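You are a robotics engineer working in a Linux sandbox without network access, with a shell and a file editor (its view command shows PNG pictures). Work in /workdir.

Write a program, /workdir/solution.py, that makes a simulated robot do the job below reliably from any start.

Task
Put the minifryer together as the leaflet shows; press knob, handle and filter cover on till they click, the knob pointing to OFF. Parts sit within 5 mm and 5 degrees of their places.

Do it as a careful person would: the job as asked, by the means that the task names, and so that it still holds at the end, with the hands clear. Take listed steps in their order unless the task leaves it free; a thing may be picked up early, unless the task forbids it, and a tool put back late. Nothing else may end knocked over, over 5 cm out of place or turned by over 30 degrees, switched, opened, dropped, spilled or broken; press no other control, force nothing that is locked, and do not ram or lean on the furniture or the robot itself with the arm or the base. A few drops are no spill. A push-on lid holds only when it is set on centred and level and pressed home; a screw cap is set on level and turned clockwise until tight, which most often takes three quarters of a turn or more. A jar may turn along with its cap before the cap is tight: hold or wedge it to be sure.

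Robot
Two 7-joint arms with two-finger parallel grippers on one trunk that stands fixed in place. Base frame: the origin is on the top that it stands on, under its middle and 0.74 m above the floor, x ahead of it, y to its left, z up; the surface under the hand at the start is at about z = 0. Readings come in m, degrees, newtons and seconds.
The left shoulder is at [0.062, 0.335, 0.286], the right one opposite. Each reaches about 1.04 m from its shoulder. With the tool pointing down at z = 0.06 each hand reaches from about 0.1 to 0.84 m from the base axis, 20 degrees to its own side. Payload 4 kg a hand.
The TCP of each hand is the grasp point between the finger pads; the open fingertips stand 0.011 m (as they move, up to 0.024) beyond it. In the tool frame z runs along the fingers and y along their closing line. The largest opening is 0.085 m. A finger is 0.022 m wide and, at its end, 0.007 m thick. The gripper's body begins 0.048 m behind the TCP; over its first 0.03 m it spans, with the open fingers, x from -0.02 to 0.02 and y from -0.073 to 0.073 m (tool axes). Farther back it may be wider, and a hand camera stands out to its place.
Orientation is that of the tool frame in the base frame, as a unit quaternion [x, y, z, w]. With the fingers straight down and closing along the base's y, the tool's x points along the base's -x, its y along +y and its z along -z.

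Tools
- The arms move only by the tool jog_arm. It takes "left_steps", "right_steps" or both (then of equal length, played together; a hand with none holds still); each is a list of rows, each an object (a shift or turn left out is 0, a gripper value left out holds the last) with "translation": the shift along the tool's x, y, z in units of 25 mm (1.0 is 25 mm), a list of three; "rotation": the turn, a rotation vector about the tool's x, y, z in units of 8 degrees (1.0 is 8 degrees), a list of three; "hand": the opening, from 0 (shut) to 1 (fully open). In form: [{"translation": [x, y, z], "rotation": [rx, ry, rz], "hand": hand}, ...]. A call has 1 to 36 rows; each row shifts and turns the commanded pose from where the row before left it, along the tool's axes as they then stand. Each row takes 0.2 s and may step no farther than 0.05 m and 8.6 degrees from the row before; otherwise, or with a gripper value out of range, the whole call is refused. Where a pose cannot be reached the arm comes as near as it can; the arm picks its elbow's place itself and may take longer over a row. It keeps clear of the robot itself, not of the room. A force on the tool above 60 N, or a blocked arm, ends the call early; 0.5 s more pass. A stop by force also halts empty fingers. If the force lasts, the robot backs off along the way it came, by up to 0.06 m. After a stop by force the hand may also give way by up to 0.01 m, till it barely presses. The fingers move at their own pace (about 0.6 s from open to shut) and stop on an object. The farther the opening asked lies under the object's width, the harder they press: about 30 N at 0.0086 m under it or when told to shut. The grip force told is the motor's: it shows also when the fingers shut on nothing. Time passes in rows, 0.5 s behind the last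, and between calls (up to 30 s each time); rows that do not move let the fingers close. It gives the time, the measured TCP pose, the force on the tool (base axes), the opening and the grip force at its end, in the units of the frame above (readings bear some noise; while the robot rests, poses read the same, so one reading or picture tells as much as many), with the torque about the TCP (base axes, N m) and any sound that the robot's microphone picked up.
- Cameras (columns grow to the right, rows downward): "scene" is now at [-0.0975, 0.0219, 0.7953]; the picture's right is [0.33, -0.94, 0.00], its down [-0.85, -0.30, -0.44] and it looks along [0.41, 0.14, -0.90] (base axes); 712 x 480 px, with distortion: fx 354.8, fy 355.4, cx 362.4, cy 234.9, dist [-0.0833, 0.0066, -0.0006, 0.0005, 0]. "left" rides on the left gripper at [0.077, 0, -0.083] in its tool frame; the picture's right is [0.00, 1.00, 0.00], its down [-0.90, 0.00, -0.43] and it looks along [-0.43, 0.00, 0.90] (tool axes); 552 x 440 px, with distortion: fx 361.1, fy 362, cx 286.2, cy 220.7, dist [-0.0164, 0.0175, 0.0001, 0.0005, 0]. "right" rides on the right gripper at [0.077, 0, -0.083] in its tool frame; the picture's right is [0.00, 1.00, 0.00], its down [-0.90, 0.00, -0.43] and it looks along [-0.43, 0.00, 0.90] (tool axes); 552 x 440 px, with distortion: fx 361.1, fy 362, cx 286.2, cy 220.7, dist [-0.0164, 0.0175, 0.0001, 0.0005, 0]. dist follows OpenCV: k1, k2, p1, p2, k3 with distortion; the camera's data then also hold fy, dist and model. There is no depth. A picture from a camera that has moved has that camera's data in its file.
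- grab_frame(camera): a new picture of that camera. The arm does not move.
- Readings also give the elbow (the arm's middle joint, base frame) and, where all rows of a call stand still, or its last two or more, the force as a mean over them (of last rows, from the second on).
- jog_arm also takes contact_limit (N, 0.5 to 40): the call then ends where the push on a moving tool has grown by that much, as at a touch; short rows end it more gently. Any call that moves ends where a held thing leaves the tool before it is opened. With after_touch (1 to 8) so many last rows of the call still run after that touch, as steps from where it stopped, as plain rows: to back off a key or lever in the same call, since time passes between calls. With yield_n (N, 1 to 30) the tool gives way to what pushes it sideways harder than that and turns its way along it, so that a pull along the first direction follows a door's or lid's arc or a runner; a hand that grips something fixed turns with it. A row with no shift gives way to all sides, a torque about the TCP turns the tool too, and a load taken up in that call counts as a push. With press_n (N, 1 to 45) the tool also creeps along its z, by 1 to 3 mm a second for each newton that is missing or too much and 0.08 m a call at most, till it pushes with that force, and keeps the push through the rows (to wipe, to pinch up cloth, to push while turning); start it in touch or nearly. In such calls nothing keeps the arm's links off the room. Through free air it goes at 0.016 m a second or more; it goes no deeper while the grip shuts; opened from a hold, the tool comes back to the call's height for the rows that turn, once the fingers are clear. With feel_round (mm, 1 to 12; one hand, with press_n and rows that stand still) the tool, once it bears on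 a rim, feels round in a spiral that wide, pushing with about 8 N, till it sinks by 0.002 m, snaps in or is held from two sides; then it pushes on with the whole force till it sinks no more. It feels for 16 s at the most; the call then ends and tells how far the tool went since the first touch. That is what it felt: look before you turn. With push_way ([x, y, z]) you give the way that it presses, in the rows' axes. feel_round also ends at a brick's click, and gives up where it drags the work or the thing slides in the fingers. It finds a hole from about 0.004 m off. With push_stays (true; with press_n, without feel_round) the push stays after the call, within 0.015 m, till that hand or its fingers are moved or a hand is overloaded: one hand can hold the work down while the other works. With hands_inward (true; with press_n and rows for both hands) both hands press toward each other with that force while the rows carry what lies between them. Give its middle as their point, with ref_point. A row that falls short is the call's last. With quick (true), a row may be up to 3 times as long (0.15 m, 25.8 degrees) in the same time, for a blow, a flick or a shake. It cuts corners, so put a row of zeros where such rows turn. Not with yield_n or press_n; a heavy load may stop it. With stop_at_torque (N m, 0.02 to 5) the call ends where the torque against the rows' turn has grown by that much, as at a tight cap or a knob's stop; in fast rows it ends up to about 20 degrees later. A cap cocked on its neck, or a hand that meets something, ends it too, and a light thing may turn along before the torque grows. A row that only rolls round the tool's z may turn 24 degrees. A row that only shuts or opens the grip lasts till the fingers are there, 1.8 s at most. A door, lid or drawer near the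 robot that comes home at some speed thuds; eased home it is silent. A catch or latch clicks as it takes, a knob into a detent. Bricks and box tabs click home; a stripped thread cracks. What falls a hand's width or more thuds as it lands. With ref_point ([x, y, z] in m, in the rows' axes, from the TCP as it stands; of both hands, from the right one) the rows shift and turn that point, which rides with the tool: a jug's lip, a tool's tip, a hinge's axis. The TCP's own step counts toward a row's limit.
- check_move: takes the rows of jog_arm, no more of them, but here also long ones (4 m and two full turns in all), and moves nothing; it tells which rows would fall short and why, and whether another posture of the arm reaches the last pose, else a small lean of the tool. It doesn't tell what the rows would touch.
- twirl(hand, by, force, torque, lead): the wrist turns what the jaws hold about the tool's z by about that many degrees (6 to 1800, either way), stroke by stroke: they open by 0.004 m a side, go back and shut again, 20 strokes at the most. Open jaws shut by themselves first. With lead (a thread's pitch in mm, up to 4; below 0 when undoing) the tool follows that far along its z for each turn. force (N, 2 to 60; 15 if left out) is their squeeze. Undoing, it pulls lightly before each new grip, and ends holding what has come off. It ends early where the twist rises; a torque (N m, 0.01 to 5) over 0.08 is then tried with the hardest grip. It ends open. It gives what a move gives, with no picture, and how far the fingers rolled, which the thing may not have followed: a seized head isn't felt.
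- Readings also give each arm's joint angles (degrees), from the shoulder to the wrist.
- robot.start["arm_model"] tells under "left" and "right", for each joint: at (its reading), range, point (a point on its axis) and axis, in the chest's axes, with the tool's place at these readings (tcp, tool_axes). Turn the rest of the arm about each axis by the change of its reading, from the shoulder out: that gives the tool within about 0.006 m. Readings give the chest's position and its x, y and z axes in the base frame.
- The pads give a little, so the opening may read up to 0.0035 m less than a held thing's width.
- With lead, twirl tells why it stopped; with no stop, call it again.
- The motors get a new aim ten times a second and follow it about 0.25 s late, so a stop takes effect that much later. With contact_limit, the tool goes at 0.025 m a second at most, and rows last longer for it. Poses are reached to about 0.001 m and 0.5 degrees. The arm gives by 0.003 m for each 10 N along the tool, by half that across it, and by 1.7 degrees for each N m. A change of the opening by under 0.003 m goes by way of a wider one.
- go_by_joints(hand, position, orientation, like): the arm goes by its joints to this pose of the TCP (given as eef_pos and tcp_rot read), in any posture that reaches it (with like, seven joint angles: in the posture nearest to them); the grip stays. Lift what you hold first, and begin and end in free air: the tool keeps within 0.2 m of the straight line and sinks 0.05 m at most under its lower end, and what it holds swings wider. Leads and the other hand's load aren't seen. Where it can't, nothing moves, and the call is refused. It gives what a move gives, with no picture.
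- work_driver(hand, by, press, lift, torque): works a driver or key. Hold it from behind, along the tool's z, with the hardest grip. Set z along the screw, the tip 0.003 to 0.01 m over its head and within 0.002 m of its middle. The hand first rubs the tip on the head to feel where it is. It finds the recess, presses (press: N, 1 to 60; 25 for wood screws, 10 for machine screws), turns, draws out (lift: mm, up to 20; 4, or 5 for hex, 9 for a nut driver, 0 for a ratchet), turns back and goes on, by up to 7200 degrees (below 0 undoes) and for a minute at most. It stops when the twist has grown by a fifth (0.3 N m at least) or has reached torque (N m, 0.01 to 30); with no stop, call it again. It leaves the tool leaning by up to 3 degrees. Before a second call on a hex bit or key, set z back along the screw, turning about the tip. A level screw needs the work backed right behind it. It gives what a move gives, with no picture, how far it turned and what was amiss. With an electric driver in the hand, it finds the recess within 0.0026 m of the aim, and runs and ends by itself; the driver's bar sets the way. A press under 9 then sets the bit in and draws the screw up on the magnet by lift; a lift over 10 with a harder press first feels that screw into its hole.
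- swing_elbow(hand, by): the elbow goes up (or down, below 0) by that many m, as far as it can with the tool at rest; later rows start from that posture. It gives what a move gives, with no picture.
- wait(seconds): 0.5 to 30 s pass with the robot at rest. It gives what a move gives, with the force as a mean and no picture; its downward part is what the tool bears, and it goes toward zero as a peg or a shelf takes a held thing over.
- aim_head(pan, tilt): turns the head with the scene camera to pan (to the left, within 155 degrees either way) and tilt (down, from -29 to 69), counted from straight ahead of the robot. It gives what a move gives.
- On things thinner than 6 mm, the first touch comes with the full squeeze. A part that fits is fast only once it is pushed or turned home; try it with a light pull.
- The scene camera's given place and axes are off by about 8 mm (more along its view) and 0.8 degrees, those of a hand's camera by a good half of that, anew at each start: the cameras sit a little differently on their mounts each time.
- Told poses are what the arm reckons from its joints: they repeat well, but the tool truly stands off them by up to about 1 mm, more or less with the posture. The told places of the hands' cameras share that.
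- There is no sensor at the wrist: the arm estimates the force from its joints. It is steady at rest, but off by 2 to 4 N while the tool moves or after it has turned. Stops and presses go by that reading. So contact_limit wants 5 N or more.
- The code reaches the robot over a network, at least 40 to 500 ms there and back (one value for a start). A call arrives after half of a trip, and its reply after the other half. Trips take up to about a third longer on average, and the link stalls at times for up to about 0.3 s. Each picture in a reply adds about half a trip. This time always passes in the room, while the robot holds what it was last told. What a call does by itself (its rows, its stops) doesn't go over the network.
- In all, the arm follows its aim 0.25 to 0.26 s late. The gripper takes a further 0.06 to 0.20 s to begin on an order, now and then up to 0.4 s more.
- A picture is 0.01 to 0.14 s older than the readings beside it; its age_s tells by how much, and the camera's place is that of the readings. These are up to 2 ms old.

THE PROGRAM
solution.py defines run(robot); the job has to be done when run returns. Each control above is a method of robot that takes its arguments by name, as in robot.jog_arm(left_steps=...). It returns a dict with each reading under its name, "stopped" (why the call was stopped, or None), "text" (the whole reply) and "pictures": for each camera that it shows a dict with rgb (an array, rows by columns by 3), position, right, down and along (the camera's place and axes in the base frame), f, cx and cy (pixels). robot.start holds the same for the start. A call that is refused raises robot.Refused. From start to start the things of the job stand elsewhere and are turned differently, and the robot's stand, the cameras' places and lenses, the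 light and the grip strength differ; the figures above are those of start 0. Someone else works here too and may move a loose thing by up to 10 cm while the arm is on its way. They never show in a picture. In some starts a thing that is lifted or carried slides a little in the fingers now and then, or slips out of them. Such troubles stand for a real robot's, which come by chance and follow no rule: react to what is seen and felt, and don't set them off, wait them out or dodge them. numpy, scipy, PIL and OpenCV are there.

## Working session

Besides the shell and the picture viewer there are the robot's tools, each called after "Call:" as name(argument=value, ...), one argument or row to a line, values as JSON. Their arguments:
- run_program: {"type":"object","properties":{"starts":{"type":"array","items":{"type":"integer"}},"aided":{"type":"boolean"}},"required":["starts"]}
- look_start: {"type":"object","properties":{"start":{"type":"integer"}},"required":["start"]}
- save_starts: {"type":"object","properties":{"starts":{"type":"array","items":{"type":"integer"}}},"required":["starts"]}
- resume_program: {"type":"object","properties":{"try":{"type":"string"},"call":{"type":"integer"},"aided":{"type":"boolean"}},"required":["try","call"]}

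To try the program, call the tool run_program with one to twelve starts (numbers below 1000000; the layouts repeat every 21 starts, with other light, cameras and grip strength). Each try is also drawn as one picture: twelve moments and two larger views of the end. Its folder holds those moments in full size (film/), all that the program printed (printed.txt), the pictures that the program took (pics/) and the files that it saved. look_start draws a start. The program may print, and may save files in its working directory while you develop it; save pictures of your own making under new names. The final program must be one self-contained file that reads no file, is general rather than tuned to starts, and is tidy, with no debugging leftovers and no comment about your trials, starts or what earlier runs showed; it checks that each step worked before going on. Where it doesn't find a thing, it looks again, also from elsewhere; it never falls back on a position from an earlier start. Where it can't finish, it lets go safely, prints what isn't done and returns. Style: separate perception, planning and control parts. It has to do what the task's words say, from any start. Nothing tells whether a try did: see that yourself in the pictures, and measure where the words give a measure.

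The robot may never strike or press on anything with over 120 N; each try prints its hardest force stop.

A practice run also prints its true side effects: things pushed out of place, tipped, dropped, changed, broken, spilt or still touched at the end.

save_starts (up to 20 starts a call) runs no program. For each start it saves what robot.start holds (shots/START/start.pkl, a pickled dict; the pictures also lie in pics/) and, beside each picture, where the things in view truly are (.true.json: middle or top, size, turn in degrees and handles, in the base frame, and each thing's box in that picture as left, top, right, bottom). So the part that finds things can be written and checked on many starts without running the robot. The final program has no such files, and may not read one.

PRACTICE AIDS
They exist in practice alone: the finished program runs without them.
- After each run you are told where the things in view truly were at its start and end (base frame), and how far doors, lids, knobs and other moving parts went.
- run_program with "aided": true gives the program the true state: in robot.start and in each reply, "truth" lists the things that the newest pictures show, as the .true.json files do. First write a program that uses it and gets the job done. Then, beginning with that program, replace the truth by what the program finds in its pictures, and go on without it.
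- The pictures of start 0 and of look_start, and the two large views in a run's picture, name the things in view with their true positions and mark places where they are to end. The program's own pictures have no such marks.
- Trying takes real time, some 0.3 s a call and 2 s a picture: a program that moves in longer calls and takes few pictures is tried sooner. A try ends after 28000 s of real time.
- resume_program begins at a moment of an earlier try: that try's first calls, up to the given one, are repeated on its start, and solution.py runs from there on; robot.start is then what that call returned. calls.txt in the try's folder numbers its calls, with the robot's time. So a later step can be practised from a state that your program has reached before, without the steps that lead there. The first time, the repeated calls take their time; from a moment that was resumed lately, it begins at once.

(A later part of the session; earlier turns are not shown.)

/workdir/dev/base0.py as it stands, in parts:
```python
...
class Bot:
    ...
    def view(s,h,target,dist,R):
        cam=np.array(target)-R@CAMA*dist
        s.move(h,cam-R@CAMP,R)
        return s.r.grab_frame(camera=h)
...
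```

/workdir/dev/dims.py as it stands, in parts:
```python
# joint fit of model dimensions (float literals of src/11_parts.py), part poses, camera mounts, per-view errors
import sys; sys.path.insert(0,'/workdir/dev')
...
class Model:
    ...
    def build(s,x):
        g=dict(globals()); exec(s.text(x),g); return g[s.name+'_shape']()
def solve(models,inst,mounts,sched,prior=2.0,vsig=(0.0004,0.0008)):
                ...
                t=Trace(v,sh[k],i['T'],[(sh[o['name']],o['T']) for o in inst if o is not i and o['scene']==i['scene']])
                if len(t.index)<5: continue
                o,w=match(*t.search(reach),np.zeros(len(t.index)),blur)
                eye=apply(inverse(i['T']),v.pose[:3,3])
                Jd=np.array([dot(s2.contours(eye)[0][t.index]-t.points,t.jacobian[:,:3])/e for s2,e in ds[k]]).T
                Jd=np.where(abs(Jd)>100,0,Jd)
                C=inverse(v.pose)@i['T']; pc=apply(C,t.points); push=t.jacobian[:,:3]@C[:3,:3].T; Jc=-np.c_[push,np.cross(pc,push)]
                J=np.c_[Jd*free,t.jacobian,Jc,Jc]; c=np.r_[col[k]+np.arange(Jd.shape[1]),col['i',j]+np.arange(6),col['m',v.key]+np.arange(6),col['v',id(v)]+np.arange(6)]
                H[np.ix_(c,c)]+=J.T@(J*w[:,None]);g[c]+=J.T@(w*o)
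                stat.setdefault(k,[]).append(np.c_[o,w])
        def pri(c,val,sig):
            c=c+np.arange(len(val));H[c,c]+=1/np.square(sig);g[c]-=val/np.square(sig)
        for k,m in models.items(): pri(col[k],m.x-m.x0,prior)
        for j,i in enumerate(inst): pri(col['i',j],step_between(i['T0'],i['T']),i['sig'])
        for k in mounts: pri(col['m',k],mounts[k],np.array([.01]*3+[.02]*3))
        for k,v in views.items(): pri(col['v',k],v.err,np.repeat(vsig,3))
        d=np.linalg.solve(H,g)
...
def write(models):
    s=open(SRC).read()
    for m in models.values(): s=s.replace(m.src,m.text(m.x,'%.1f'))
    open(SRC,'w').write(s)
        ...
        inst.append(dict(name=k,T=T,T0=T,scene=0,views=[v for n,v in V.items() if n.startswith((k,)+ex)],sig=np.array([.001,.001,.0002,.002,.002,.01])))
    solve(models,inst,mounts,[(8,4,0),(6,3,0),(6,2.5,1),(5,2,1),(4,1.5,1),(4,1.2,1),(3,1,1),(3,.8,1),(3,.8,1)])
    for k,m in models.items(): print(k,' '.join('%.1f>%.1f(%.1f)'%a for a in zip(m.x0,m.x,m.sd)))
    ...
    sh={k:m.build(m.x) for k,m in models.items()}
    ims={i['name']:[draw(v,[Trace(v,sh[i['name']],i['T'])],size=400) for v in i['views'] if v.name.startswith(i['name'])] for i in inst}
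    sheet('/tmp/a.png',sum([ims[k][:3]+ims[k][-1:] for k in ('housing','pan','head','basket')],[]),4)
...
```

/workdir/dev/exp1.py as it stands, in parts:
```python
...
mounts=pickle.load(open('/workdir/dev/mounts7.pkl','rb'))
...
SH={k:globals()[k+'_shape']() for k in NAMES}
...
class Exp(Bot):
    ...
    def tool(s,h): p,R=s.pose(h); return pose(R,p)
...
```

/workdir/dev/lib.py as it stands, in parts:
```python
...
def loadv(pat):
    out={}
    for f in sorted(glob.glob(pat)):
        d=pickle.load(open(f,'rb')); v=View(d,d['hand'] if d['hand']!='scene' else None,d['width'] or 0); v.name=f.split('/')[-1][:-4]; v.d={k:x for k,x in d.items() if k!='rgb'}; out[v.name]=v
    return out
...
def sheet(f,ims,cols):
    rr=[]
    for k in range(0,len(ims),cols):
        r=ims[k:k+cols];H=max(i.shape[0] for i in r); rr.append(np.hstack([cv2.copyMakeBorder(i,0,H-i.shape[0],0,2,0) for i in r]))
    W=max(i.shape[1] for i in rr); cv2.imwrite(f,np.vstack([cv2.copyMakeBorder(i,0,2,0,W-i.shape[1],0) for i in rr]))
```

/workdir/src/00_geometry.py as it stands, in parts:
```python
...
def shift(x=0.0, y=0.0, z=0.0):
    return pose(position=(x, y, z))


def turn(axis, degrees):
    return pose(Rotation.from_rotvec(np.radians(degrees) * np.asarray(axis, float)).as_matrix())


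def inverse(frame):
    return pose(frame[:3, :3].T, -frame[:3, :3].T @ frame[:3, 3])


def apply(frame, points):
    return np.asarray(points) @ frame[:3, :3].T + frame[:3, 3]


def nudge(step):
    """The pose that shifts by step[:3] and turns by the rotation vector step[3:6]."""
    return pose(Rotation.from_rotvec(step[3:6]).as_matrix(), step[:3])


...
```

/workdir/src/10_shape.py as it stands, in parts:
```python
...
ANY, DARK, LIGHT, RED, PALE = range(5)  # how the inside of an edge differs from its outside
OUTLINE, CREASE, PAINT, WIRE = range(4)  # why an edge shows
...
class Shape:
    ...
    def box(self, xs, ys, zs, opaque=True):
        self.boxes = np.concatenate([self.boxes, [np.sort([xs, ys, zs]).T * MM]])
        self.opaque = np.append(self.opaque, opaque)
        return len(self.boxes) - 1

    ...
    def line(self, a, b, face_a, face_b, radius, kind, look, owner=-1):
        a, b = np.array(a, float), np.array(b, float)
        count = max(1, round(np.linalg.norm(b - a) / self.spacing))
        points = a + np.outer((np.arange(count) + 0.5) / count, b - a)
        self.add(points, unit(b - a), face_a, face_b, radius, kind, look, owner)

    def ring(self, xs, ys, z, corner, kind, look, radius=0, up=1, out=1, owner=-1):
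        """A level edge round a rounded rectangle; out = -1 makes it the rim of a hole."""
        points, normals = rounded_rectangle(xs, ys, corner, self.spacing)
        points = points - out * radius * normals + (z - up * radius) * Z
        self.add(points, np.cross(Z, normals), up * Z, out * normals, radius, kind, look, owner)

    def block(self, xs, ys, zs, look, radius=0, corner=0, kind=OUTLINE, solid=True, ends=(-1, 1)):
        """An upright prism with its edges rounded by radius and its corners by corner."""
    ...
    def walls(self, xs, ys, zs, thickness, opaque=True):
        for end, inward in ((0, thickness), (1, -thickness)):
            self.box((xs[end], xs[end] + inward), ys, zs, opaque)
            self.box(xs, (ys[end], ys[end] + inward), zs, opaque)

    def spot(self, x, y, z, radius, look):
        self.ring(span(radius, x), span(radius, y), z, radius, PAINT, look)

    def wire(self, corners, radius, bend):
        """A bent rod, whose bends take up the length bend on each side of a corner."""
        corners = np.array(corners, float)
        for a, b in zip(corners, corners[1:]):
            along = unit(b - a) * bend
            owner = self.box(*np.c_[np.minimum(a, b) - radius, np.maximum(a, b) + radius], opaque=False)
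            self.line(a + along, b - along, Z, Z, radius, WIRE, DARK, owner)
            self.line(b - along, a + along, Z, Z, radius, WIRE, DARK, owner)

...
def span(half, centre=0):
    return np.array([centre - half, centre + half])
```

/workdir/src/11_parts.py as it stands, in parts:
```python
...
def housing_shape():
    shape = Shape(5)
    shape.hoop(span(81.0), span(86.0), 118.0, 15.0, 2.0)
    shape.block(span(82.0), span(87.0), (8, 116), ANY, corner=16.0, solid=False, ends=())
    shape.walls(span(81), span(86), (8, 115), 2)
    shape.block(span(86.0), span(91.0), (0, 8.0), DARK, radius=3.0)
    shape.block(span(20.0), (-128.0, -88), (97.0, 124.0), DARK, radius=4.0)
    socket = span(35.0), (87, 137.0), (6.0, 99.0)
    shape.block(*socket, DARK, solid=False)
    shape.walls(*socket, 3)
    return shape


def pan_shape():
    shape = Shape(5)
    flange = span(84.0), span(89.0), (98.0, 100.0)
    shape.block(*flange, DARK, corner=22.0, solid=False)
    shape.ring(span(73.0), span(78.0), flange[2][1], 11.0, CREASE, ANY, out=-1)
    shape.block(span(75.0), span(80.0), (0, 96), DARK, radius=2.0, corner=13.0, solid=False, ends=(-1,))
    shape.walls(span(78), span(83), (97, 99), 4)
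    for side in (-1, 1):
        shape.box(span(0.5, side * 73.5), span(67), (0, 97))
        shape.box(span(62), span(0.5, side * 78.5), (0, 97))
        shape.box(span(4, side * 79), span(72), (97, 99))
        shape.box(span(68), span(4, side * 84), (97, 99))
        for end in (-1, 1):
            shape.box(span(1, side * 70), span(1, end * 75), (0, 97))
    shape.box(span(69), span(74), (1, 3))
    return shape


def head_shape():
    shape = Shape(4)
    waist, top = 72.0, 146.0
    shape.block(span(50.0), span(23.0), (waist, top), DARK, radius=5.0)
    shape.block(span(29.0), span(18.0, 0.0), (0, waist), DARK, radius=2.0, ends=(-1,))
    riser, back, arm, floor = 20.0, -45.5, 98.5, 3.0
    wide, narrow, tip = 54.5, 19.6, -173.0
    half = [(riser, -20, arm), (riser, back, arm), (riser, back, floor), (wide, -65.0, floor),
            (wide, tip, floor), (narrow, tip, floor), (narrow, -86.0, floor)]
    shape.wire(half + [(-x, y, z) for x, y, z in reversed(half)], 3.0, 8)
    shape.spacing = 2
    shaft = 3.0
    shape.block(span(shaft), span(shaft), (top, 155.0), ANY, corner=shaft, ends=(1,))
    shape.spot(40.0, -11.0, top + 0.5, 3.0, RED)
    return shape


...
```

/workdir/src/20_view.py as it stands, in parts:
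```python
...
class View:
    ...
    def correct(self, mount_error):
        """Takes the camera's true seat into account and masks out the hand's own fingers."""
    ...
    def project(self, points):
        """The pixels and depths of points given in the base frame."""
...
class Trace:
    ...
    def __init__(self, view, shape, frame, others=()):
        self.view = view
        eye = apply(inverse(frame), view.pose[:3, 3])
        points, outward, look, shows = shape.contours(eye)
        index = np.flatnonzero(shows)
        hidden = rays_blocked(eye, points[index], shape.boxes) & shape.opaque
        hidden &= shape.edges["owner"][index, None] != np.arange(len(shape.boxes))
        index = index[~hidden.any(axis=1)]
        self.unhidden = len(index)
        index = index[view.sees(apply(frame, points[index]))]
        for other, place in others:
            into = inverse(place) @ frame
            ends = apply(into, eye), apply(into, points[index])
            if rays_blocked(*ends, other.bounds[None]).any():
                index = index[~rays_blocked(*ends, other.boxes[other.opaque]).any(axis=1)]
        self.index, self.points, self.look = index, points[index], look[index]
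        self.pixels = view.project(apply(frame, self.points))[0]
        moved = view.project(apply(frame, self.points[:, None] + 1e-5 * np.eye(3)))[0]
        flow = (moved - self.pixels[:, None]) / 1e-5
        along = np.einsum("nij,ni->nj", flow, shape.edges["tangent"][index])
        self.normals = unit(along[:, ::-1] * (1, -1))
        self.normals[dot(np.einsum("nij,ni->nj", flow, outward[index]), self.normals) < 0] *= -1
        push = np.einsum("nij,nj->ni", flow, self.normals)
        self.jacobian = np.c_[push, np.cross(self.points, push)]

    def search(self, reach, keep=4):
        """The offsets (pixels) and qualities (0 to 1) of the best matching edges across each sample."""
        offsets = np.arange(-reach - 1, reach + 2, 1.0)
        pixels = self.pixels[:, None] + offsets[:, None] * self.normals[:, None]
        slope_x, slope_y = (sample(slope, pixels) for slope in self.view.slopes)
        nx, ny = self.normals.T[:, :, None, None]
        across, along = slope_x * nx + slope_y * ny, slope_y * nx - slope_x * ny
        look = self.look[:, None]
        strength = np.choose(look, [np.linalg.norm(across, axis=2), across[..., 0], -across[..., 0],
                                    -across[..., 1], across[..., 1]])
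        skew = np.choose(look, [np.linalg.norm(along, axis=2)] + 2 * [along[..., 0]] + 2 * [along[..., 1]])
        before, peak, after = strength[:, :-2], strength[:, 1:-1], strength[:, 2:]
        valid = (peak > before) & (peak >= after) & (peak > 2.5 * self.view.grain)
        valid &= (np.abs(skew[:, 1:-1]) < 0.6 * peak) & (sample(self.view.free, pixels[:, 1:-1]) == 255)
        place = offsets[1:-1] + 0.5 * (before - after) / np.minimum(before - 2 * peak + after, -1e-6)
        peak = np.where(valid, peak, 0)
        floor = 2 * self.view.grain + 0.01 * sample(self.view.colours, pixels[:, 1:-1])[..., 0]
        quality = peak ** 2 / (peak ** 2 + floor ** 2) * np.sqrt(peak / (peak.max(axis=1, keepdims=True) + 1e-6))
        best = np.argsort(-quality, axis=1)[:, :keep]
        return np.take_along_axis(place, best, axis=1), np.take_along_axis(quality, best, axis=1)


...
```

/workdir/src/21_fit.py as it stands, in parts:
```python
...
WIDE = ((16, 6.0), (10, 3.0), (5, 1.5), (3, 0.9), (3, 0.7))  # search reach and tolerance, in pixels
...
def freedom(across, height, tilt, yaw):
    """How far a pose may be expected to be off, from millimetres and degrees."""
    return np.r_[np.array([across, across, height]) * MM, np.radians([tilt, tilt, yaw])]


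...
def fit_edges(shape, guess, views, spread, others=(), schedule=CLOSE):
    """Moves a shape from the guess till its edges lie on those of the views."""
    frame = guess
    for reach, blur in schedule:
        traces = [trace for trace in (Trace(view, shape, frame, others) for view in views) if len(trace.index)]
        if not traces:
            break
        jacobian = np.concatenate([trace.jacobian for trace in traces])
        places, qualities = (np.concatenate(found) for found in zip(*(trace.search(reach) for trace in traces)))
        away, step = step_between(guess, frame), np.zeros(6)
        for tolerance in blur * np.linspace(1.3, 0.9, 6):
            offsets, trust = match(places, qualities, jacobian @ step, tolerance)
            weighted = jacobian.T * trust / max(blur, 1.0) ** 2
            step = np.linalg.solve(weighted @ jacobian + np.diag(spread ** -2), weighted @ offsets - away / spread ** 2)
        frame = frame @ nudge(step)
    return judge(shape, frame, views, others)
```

View /tmp/a.png

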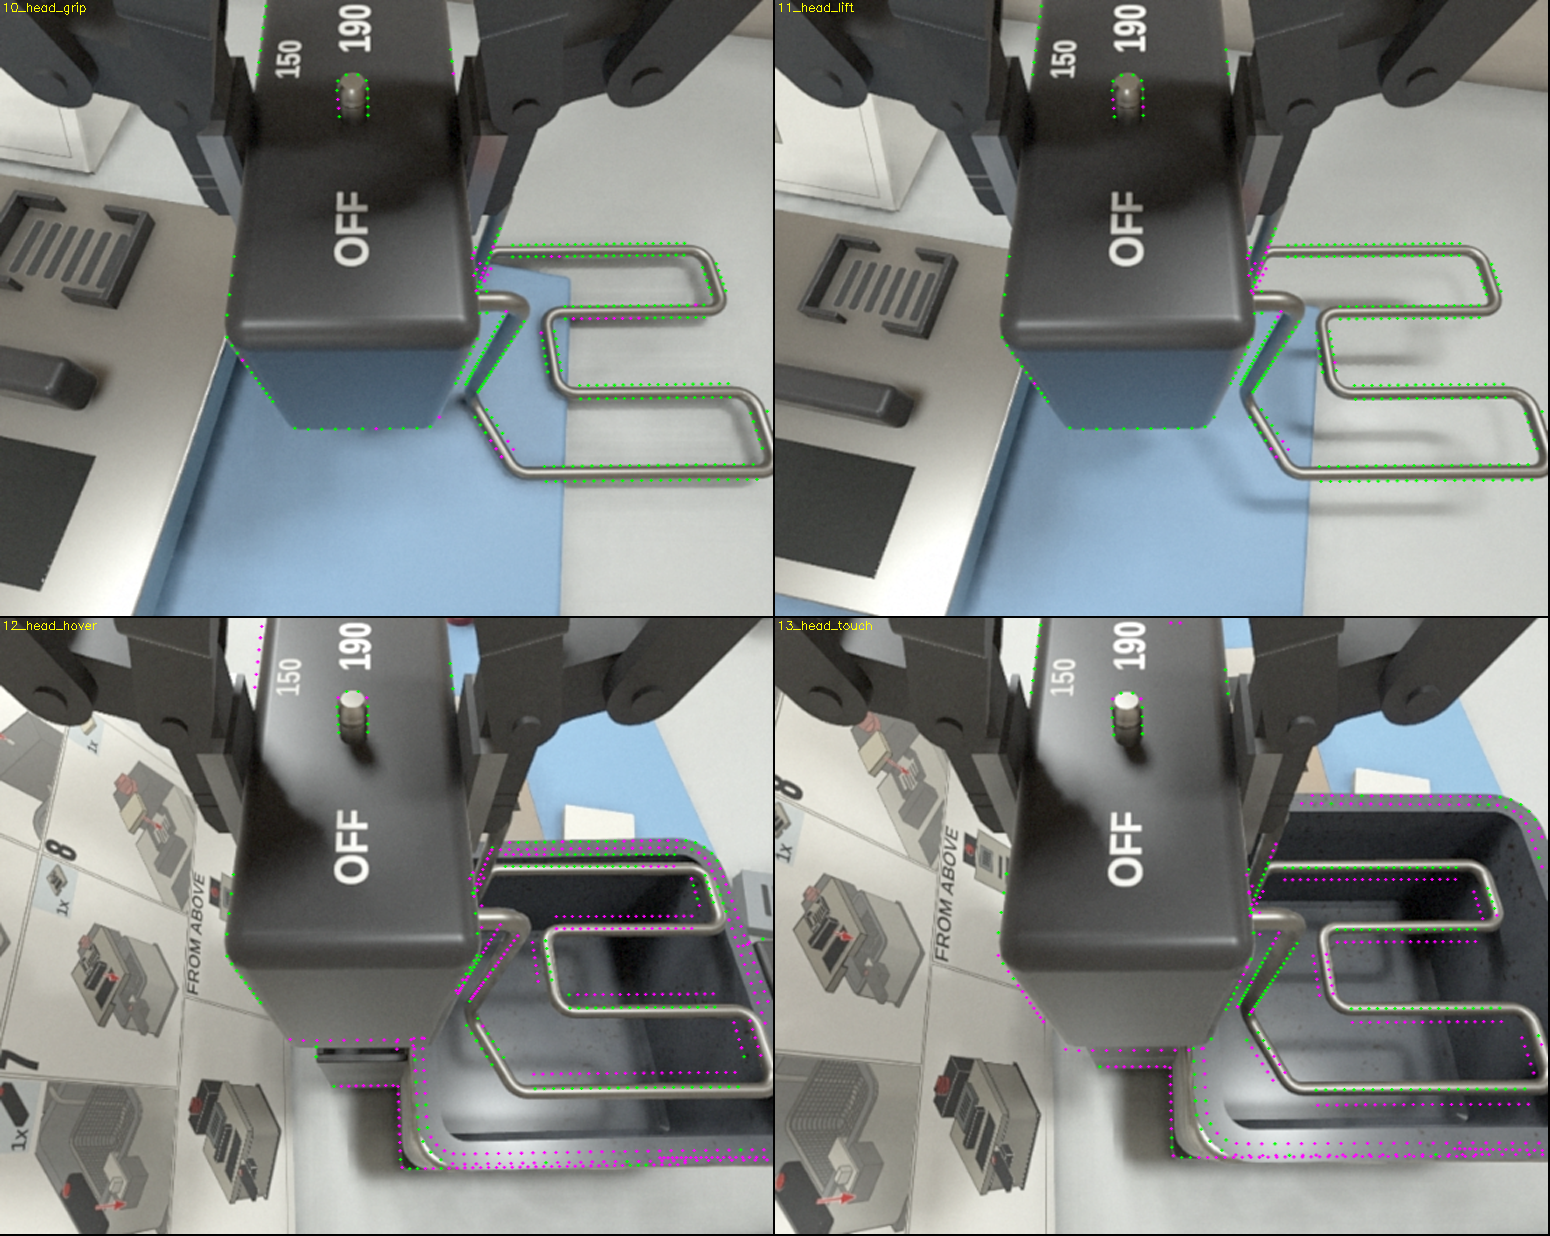

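```bash
cd /workdir; cat >> dev/lib.py <<'E'
def ortho(view,T,ax,c,u,v,s=3,gam=0.6,g=10):
    U,W=np.meshgrid(np.arange(u[0],u[1],1/s),np.arange(v[1],v[0],-1/s))
    P=np.zeros(U.shape+(3,)); a,b=[i for i in range(3) if i!=ax]; P[...,a]=U;P[...,b]=W;P[...,ax]=c
    im=cv2.remap((255*(view.rgb[:,:,::-1]/255)**gam).astype('u1'),view.project(apply(T,P*MM))[0].astype('f4'),None,cv2.INTER_CUBIC)
    ov=im.copy()
    for k in range(-300,300,g):
        cv2.line(ov,(int((k-u[0])*s),0),(int((k-u[0])*s),9999),(0,255,0),1); cv2.line(ov,(0,int((v[1]-k)*s)),(9999,int((v[1]-k)*s)),(0,255,0),1)
    im=cv2.addWeighted(im,.75,ov,.25,0)
    for k in range(-300,300,2*g):
        cv2.putText(im,str(k),(int((k-u[0])*s)+1,10),0,.35,(0,0,255)); cv2.putText(im,str(k),(0,int((v[1]-k)*s)-1),0,.35,(0,0,255))
    return im
def zoom(view,p,half,s,gam=.7):
    c=view.project(np.array(p))[0]; M=np.array([[-s,0,s*(c[0]+half)],[0,-s,s*(c[1]+half)]])
    return cv2.warpAffine((255*(view.rgb[:,:,::-1]/255)**gam).astype('u1'),M,(int(2*half*s),)*2,flags=cv2.INTER_CUBIC)
E
cat > /tmp/a.py <<'E'
import sys; sys.path.insert(0,'/workdir/dev')
from exp1 import *
V=loadv('/workdir/runs/004_start7/v/h*.pkl')
for v in V.values(): v.correct(nudge(mounts[v.hand]))
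T=shift(.489,-.317,.008)@turn(Z,12)@shift(0,.0765)
T=fit_edges(SH['head'],T,[V['head_top']],freedom(2,.1,.1,1)).frame
H=shift(.392,.118)@turn(Z,-95)@shift(0,-.0045)
ims=[ortho(V['head_top'],T,2,146.3,(-40,45),(-16,20),s=18,g=2,gam=1)]
z=[zoom(V[n],apply(H,np.array(p)*MM),55,3.5,.55) for n,p in (('housing_060',(80,-85,5)),('housing_120',(0,110,90)),('housing_180',(0,110,70)),('housing_top',(-50,-90,120)))]
sheet('/tmp/a.png',ims+[np.hstack(z)],1)
E
python3 /tmp/a.py
```

```text
(no output)
```

View /tmp/a.png

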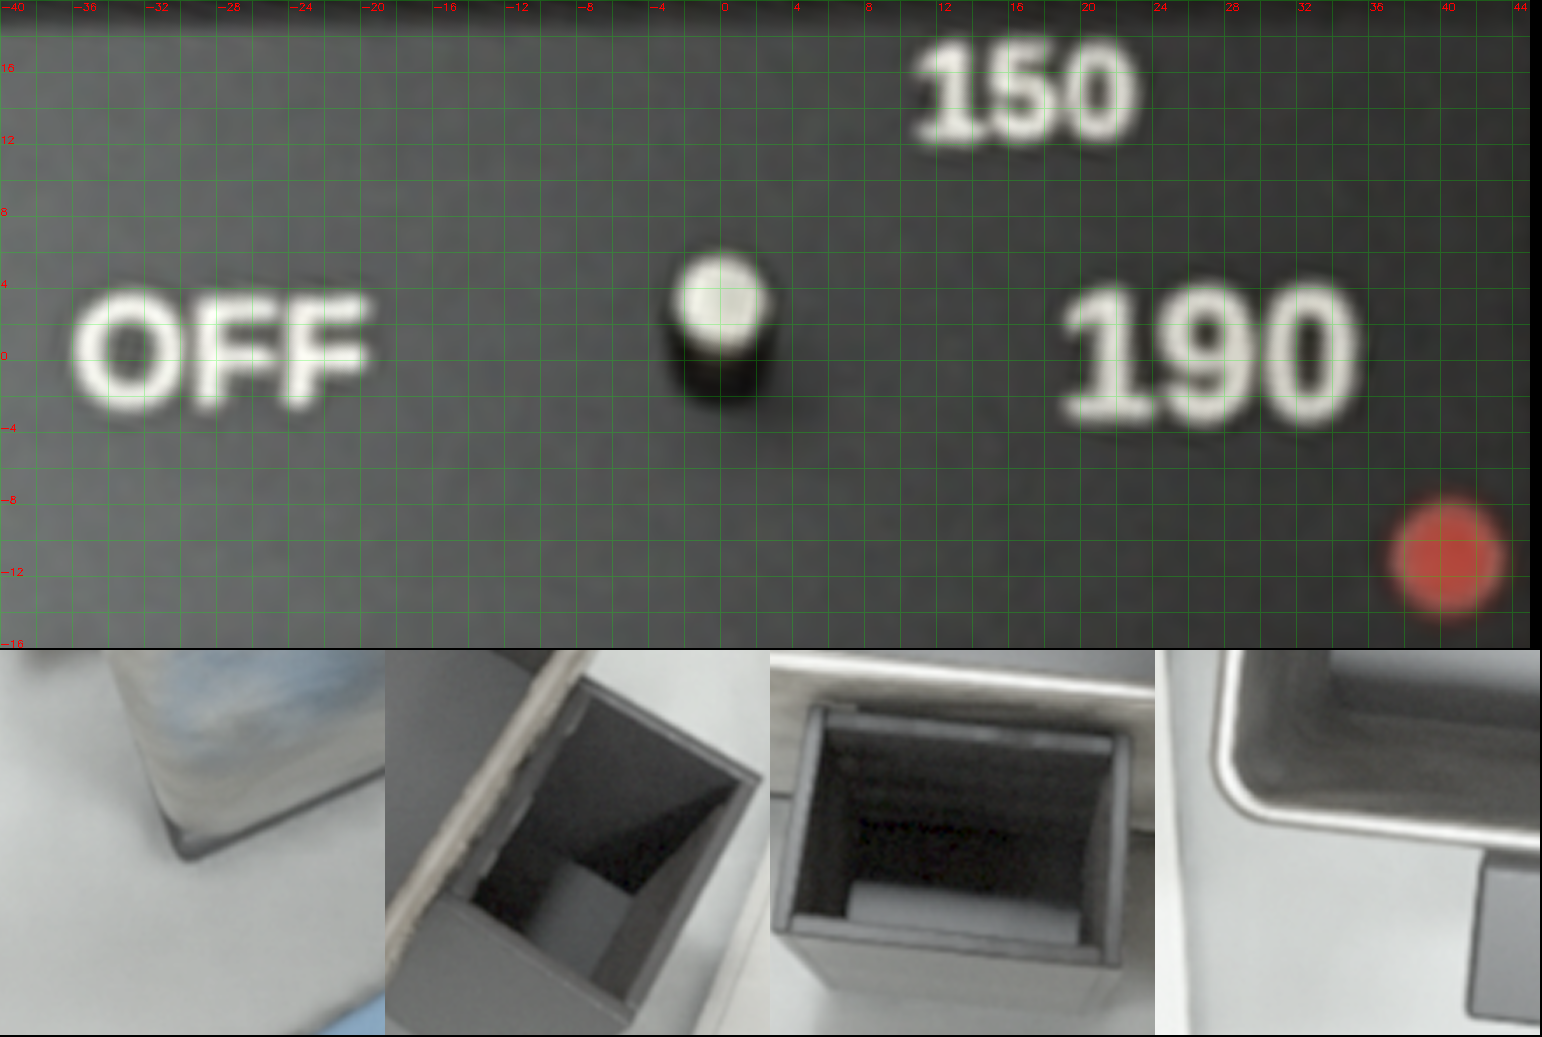

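```bash
cd /workdir; python3 - <<'E'
s=open('src/10_shape.py').read()
s=s.replace("radius, WIRE, DARK, owner","radius, WIRE, ANY, owner")
s=s.replace('''    def wire(self''','''    def loop(self, xs, ys, z, stroke):
        """A white oval of the lettering."""
        corner = 0.49 * min(np.ptp(xs), np.ptp(ys))
        self.ring(xs, ys, z, corner, PAINT, LIGHT)
        self.ring(xs - span(stroke), ys - span(stroke), z, corner - stroke, PAINT, DARK)

    def wire(self''')
open('src/10_shape.py','w').write(s)
s=open('src/11_parts.py').read()
s=s.replace('''    shape.spot(40.0, -11.0, top + 0.5, 3.0, RED)
''','''    shape.spot(40.2, -11.2, top + 0.5, 3.0, RED)
    shape.spacing, ink = 1.2, top + 0.3
    shape.loop((-36.0, -29.8), (-3.0, 3.4), ink, 1.3)
    for x in (-29.2, -24.2):
        shape.ring((x, x + 1.3), (-3.0, 3.2), ink, 0, PAINT, LIGHT)
        for y, out in ((3.2, Y), (2.2, -Y), (0.4, Y), (-0.6, -Y)):
            shape.line((x + 2, y, ink), (x + 5, y, ink), Z, out, 0, PAINT, LIGHT)
    shape.ring((21.0, 22.6), (-3.7, 3.5), ink, 0, PAINT, LIGHT)
    shape.loop((24.5, 29.6), (-1.3, 3.7), ink, 1.3)
    shape.loop((30.2, 35.3), (-3.8, 3.7), ink, 1.4)
    shape.loop((19.2, 23.0), (12.0, 17.4), ink, 1.0)
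''')
s=s.replace("(top, 155.0)","(top, 154.0)")
s=s.replace('''    socket = span(35.0), (87, 137.0), (6.0, 99.0)
    shape.block(*socket, DARK, solid=False)
''','''    socket = span(34.6), (87, 136.4), (20.0, 99.0)
    shape.block(*socket, DARK, solid=False)
    shape.ring(span(31.0), (92.5, 132.5), socket[2][1], 0, CREASE, LIGHT, out=-1)
''').replace("shape.block(span(86.0), span(91.0), (0, 8.0), DARK, radius=3.0)","shape.block(span(86.0), span(91.0), (0, 8.0), DARK, radius=3, corner=5.0)")
s=s.replace("shape.block(span(82.0), span(87.0), (8, 116), ANY, corner=16.0, solid=False, ends=())\n    shape.walls(span(81), span(86), (8, 115), 2)","""shape.block(span(83), span(88), (8, 116), ANY, corner=14.0, solid=False, ends=())
    shape.tub(82, 87, (8, 117), 14, 2)""")
a=s.index("    shape.walls(span(78), span(83), (97, 99), 4)");b=s.index("    shape.box(span(69)")
s=s[:a]+"    shape.tub(83, 88, (98, 99), 22, 9)\n    shape.tub(74, 79, (1, 98), 13, 1)\n"+s[b:]
open('src/11_parts.py','w').write(s)
s=open('src/10_shape.py').read()
s=s.replace('''    def spot(self''','''    def tub(self, half_x, half_y, zs, corner, thickness):
        """Walls round the origin, with a post in each rounded corner."""
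        for side in (-1, 1):
            self.box((side * half_x, side * (half_x - thickness)), span(half_y - 0.75 * corner), zs)
            self.box(span(half_x - 0.75 * corner), (side * half_y, side * (half_y - thickness)), zs)
            for end in (-1, 1):
                post = 0.3 * corner + np.array([0, 0.7 * thickness])
                self.box(side * (half_x - post), end * (half_y - post), zs)

    def spot(self''')
open('src/10_shape.py','w').write(s)
s=open('src/20_view.py').read()
s=s.replace('''                                    -across[..., 1], across[..., 1]])
''','''                                    -across[..., 1], across[..., 1]])
        strength = np.maximum(strength, -self.glossy[:, None] * strength)
''')
s=s.replace('''        self.pixels = view''','''        kind = shape.edges["kind"][index]
        self.glossy = np.where((kind == OUTLINE) & (self.look == DARK), 0.4, 0.0)  # black may outshine its ground
        self.weight = np.where(kind == WIRE, 0.25, 1.0)  # highlights blur a wire's edges
        self.pixels = view''')
open('src/20_view.py','w').write(s)
s=open('src/21_fit.py').read()
s=s.replace("jacobian.T * trust /","jacobian.T * trust * np.concatenate([t.weight for t in traces]) /")
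open('src/21_fit.py','w').write(s)
s=open('dev/dims.py').read()
s=s.replace("H[np.ix_(c,c)]+=J.T@(J*w[:,None]);g[c]+=J.T@(w*o)","H[np.ix_(c,c)]+=J.T@(J*(w*t.weight)[:,None]);g[c]+=J.T@(w*o*t.weight)")
s=s.replace("    solve(models,inst,mounts,[(8","""    X5=loadv('/workdir/runs/005_start7/v/in_*_1.pkl'); X5.update(loadv('/workdir/runs/007_start7/v/1[12]_head*.pkl'))
    for j,(n,k,G) in enumerate((('in_head_1','head',(0,0,.142)),('11_head_lift','head',(0,0,.138)),('12_head_hover','head',(0,0,.138)),('in_lid_1','lid',(0,-.008,.054)),('in_knob_1','knob',(0,0,.034)),('in_cover_1','cover',(0,0,.021)))):
        v=X5[n];v.key=v.hand;T=v.tool@inverse(shift(*G)@turn(Z,180*(k=='lid'))@turn(Y,180)); v.correct(nudge(mounts[v.key])); T=fit_edges(models[k].build(models[k].x),T,[v],freedom(1,1,1,1),schedule=WIDE).frame
        inst.append(dict(name=k,T=T,T0=T,scene=j+1,views=[v],sig=freedom(2,2,1,1)))
    solve(models,inst,mounts,[(8""").replace("size=400) for v in i['views'] if v.name.startswith(i['name'])] for i in inst}","size=400) for v in i['views'] if v.name.startswith(i['name'])] for i in inst[:9]}")
open('dev/dims.py','w').write(s)
E
cp src/11_parts.py dev/parts_nominal.py; python3 dev/dims.py w; grep -n "go_by" runs/007_start7/calls.txt
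```

```text
housing 2966 inl 0.82 rms 0.69
pan 1783 inl 0.93 rms 0.26
head 5177 inl 0.87 rms 0.52
basket 2423 inl 0.85 rms 0.62
lid 6988 inl 0.95 rms 0.36
filter 1656 inl 0.96 rms 0.26
knob 958 inl 0.92 rms 0.38
handle 1295 inl 0.96 rms 0.36
cover 1810 inl 0.96 rms 0.29
left [ 1.   -0.58  4.04] [ 0.453  0.566 -0.69 ]
right [-4.7  -1.55 -4.94] [ 0.198  0.451 -0.202]
view err [0.25 0.25 0.29] [0.016 0.017 0.015]
housing 81.0>81.3(0.1) 86.0>86.2(0.1) 118.0>117.2(0.3) 15.0>13.0(0.5) 2.0>1.6(0.0) 14.0>9.3(0.2) 86.0>85.7(0.1) 91.0>89.8(0.1) 8.0>13.9(0.9) 5.0>6.0(0.6) 20.0>19.9(0.1) -128.0>-127.6(0.2) 97.0>97.0(0.5) 124.0>123.5(0.4) 4.0>4.3(0.5) 34.6>34.4(0.1) 136.4>136.1(0.1) 20.0>8.0(1.0) 99.0>99.7(0.3) 31.0>30.9(0.1) 92.5>91.1(0.2) 132.5>134.1(0.2)
pan 84.0>83.8(0.1) 89.0>88.8(0.1) 98.0>98.7(0.3) 100.0>99.5(0.3) 22.0>21.9(0.2) 73.0>72.8(0.1) 78.0>77.8(0.1) 11.0>11.1(0.3) 75.0>73.2(0.3) 80.0>80.3(0.3) 2.0>4.4(1.2) 13.0>16.3(0.9)
head 72.0>70.8(0.3) 146.0>145.6(0.3) 50.0>49.4(0.1) 23.0>22.6(0.1) 5.0>4.7(0.3) 29.0>29.0(0.2) 18.0>17.8(0.2) 0.0>-0.6(0.1) 2.0>1.9(0.6) 20.0>20.0(0.1) -45.5>-45.9(0.1) 98.5>98.4(0.6) 3.0>5.2(0.3) 54.5>53.9(0.1) 19.6>19.9(0.1) -173.0>-172.2(0.3) -65.0>-63.9(0.4) -86.0>-85.7(0.2) 3.0>2.3(0.0) 3.0>2.8(0.1) 154.0>154.0(0.3) 40.2>40.5(0.2) -11.2>-11.2(0.1) 0.5>0.6(0.2) 3.0>2.8(0.1) 1.2>1.2(2.0) 0.3>0.5(0.1) -36.0>-35.7(0.1) -29.8>-29.9(0.1) -3.0>-3.0(0.1) 3.4>3.3(0.1) 1.3>1.4(0.1) -29.2>-29.0(0.1) -24.2>-24.0(0.1) 1.3>1.4(0.1) -3.0>-2.7(0.1) 3.2>3.1(0.1) 3.2>3.2(0.1) 2.2>1.9(0.1) 0.4>0.4(0.1) -0.6>-0.8(0.1) 21.0>20.6(0.1) 22.6>22.8(0.1) -3.7>-3.5(0.1) 3.5>3.6(0.1) 24.5>24.6(0.2) 29.6>29.6(0.2) -1.3>-1.3(0.1) 3.7>3.8(0.1) 1.3>1.7(0.1) 30.2>30.4(0.1) 35.3>35.3(0.1) -3.8>-3.5(0.1) 3.7>3.8(0.1) 1.4>1.7(0.1) 19.2>19.1(0.2) 23.0>23.0(0.1) 12.0>12.1(0.1) 17.4>17.2(0.1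) 1.0>1.4(0.1)
basket 63.5>62.9(0.1) 63.5>63.1(0.1) 60.0>60.2(0.4) 11.5>10.8(0.4) 1.5>0.9(0.0) 11.0>10.7(0.1) -62.8>-62.9(0.1) -122.0>-121.7(0.2) 89.0>88.9(0.4) 91.0>90.9(0.4) 2.0>2.0(0.2) 7.0>6.9(0.2) 5.0>5.1(0.2) -108.2>-108.1(0.2) 103.0>103.2(0.5) 1.5>2.1(0.6)
lid 26.0>25.8(0.2) 84.0>83.2(0.1) 89.0>88.1(0.1) 7.0>6.6(0.3) 40.0>39.7(0.1) 8.0>7.8(0.1) -8.0>-8.0(0.1) 52.0>52.1(0.3) 3.0>4.2(0.4) 50.0>49.9(0.0) -76.0>-75.7(0.1) -30.0>-30.0(0.1) 0.5>0.8(0.1) 52.0>52.0(0.1) 33.0>32.8(0.1) 23.0>22.9(0.1) 3.0>2.7(0.1) 12.0>12.0(2.0) 35.0>35.3(0.3) 2.4>2.3(0.0) 4.2>4.2(0.0) 14.4>14.1(0.1) 0.2>0.4(0.1)
filter 28.5>28.3(0.0) 18.5>18.2(0.0) 9.0>8.4(0.1)
knob 16.0>15.9(0.1) 10.0>10.6(0.6) 22.0>22.5(0.4) 1.0>1.6(0.5) 15.0>14.9(0.1) 6.0>5.9(0.1) 1.5>2.5(0.4) -14.0>-13.5(0.2) -2.0>-1.7(0.2) 1.2>1.3(0.0) 0.1>-0.3(0.3)
handle 17.5>17.7(0.3) 13.0>12.6(0.1) -85.0>-84.5(0.2) 12.0>11.6(0.1) 2.0>2.7(0.3) 0.5>0.7(0.2) 7.5>7.1(0.1)
cover 13.0>12.7(0.2) 36.0>36.0(0.1) 26.0>26.0(0.1) 36.0>36.1(0.1) 26.0>26.1(0.1) 3.0>3.3(0.3) 2.4>2.5(0.0) 4.2>4.2(0.0) 14.4>14.4(0.1) 0.2>0.7(0.1)
housing [-1.  -0.   0.2] [-0.07  0.35 -0.08]
pan [-0.2  0.2  0. ] [-0.05  0.    0.26]
head [1.2 0.6 0.2] [-0.05 -0.05 -0.18]
basket [-0.3  0.5  0. ] [-0.05  0.06  0.  ]
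lid [-0.9  0.1  0. ] [0.15 0.06 0.11]
filter [-0.2 -0.5  0.1] [-0.06 -0.04 -0.27]
knob [ 0.5 -0.7  0. ] [ 0.05 -0.01  0.16]
handle [-0.2  0.2 -0.1] [ 0.06 -0.09 -0.2 ]
cover [-0.1 -0.7 -0.3] [-0.07  0.07  0.06]
head [-0.7  0.9 -0.8] [0.47 0.28 0.02]
head [-0.6  0.9 -0.8] [0.47 0.25 0.  ]
head [-0.1 -0.3 -1. ] [-0.07  0.1  -0.05]
lid [-0.5  0.  -1.1] [-0.05  0.21 -0.01]
knob [-0.2 -0.2 -0.5] [ 0.02 -0.33  0.09]
cover [ 0.6 -0.1 -1.6] [ 0.06 -0.22  0.1 ]
2:2 7.1 s go_by_joints
15:15 27.0 s go_by_joints
33:33 52.4 s go_by_joints
46:46 74.1 s go_by_joints
```

```bash
cd /workdir && ls -la . src dev runs
```

```text
.:
total 40
drwxr-xr-x  8 agent agent 4096 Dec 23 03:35 .
drwxr-xr-x 22 root  root  4096 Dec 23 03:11 ..
drwxr-xr-x  3 agent agent 4096 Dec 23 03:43 dev
drwxr-xr-x  2 agent agent 4096 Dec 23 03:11 pics
drwxr-xr-x  7 agent agent 4096 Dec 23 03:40 runs
drwxr-xr-x 42 agent agent 4096 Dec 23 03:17 shots
-rw-r--r--  1 agent agent 1074 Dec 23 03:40 solution.py
drwxr-xr-x  2 agent agent 4096 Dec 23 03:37 src
drwxr-xr-x  3 agent agent 4096 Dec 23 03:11 start0

dev:
total 56
drwxr-xr-x 3 agent agent 4096 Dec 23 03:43 .
drwxr-xr-x 8 agent agent 4096 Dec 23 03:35 ..
drwxr-xr-x 2 agent agent 4096 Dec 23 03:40 __pycache__
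-rw-r--r-- 1 agent agent 3125 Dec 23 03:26 ba.py
-rw-r--r-- 1 agent agent 3079 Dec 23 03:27 base0.py
-rw-r--r-- 1 agent agent 6689 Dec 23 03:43 dims.py
-rw-r--r-- 1 agent agent 3276 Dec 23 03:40 exp1.py
-rw-r--r-- 1 agent agent 2843 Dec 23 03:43 lib.py
-rw-r--r-- 1 agent agent  688 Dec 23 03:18 mont.py
-rw-r--r-- 1 agent agent  293 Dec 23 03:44 mounts7.pkl
-rw-r--r-- 1 agent agent 2466 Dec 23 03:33 ortho.py
-rw-r--r-- 1 agent agent 5428 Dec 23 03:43 parts_nominal.py

runs:
total 28
drwxr-xr-x 7 agent agent 4096 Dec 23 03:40 .
drwxr-xr-x 8 agent agent 4096 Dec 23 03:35 ..
drwxr-xr-x 4 agent agent 4096 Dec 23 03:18 003_start4
drwxr-xr-x 5 agent agent 4096 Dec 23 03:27 004_start7
drwxr-xr-x 5 agent agent 4096 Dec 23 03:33 005_start7
drwxr-xr-x 5 agent agent 4096 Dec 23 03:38 006_start7
drwxr-xr-x 5 agent agent 4096 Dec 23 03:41 007_start7

src:
total 44
drwxr-xr-x 2 agent agent 4096 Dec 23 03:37 .
drwxr-xr-x 8 agent agent 4096 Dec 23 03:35 ..
-rw-r--r-- 1 agent agent 3224 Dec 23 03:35 00_geometry.py
-rw-r--r-- 1 agent agent 7082 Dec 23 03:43 10_shape.py
-rw-r--r-- 1 agent agent 5428 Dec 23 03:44 11_parts.py
-rw-r--r-- 1 agent agent 1464 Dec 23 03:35 12_gripper.py
-rw-r--r-- 1 agent agent 7393 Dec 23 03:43 20_view.py
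-rw-r--r-- 1 agent agent 1937 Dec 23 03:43 21_fit.py
```

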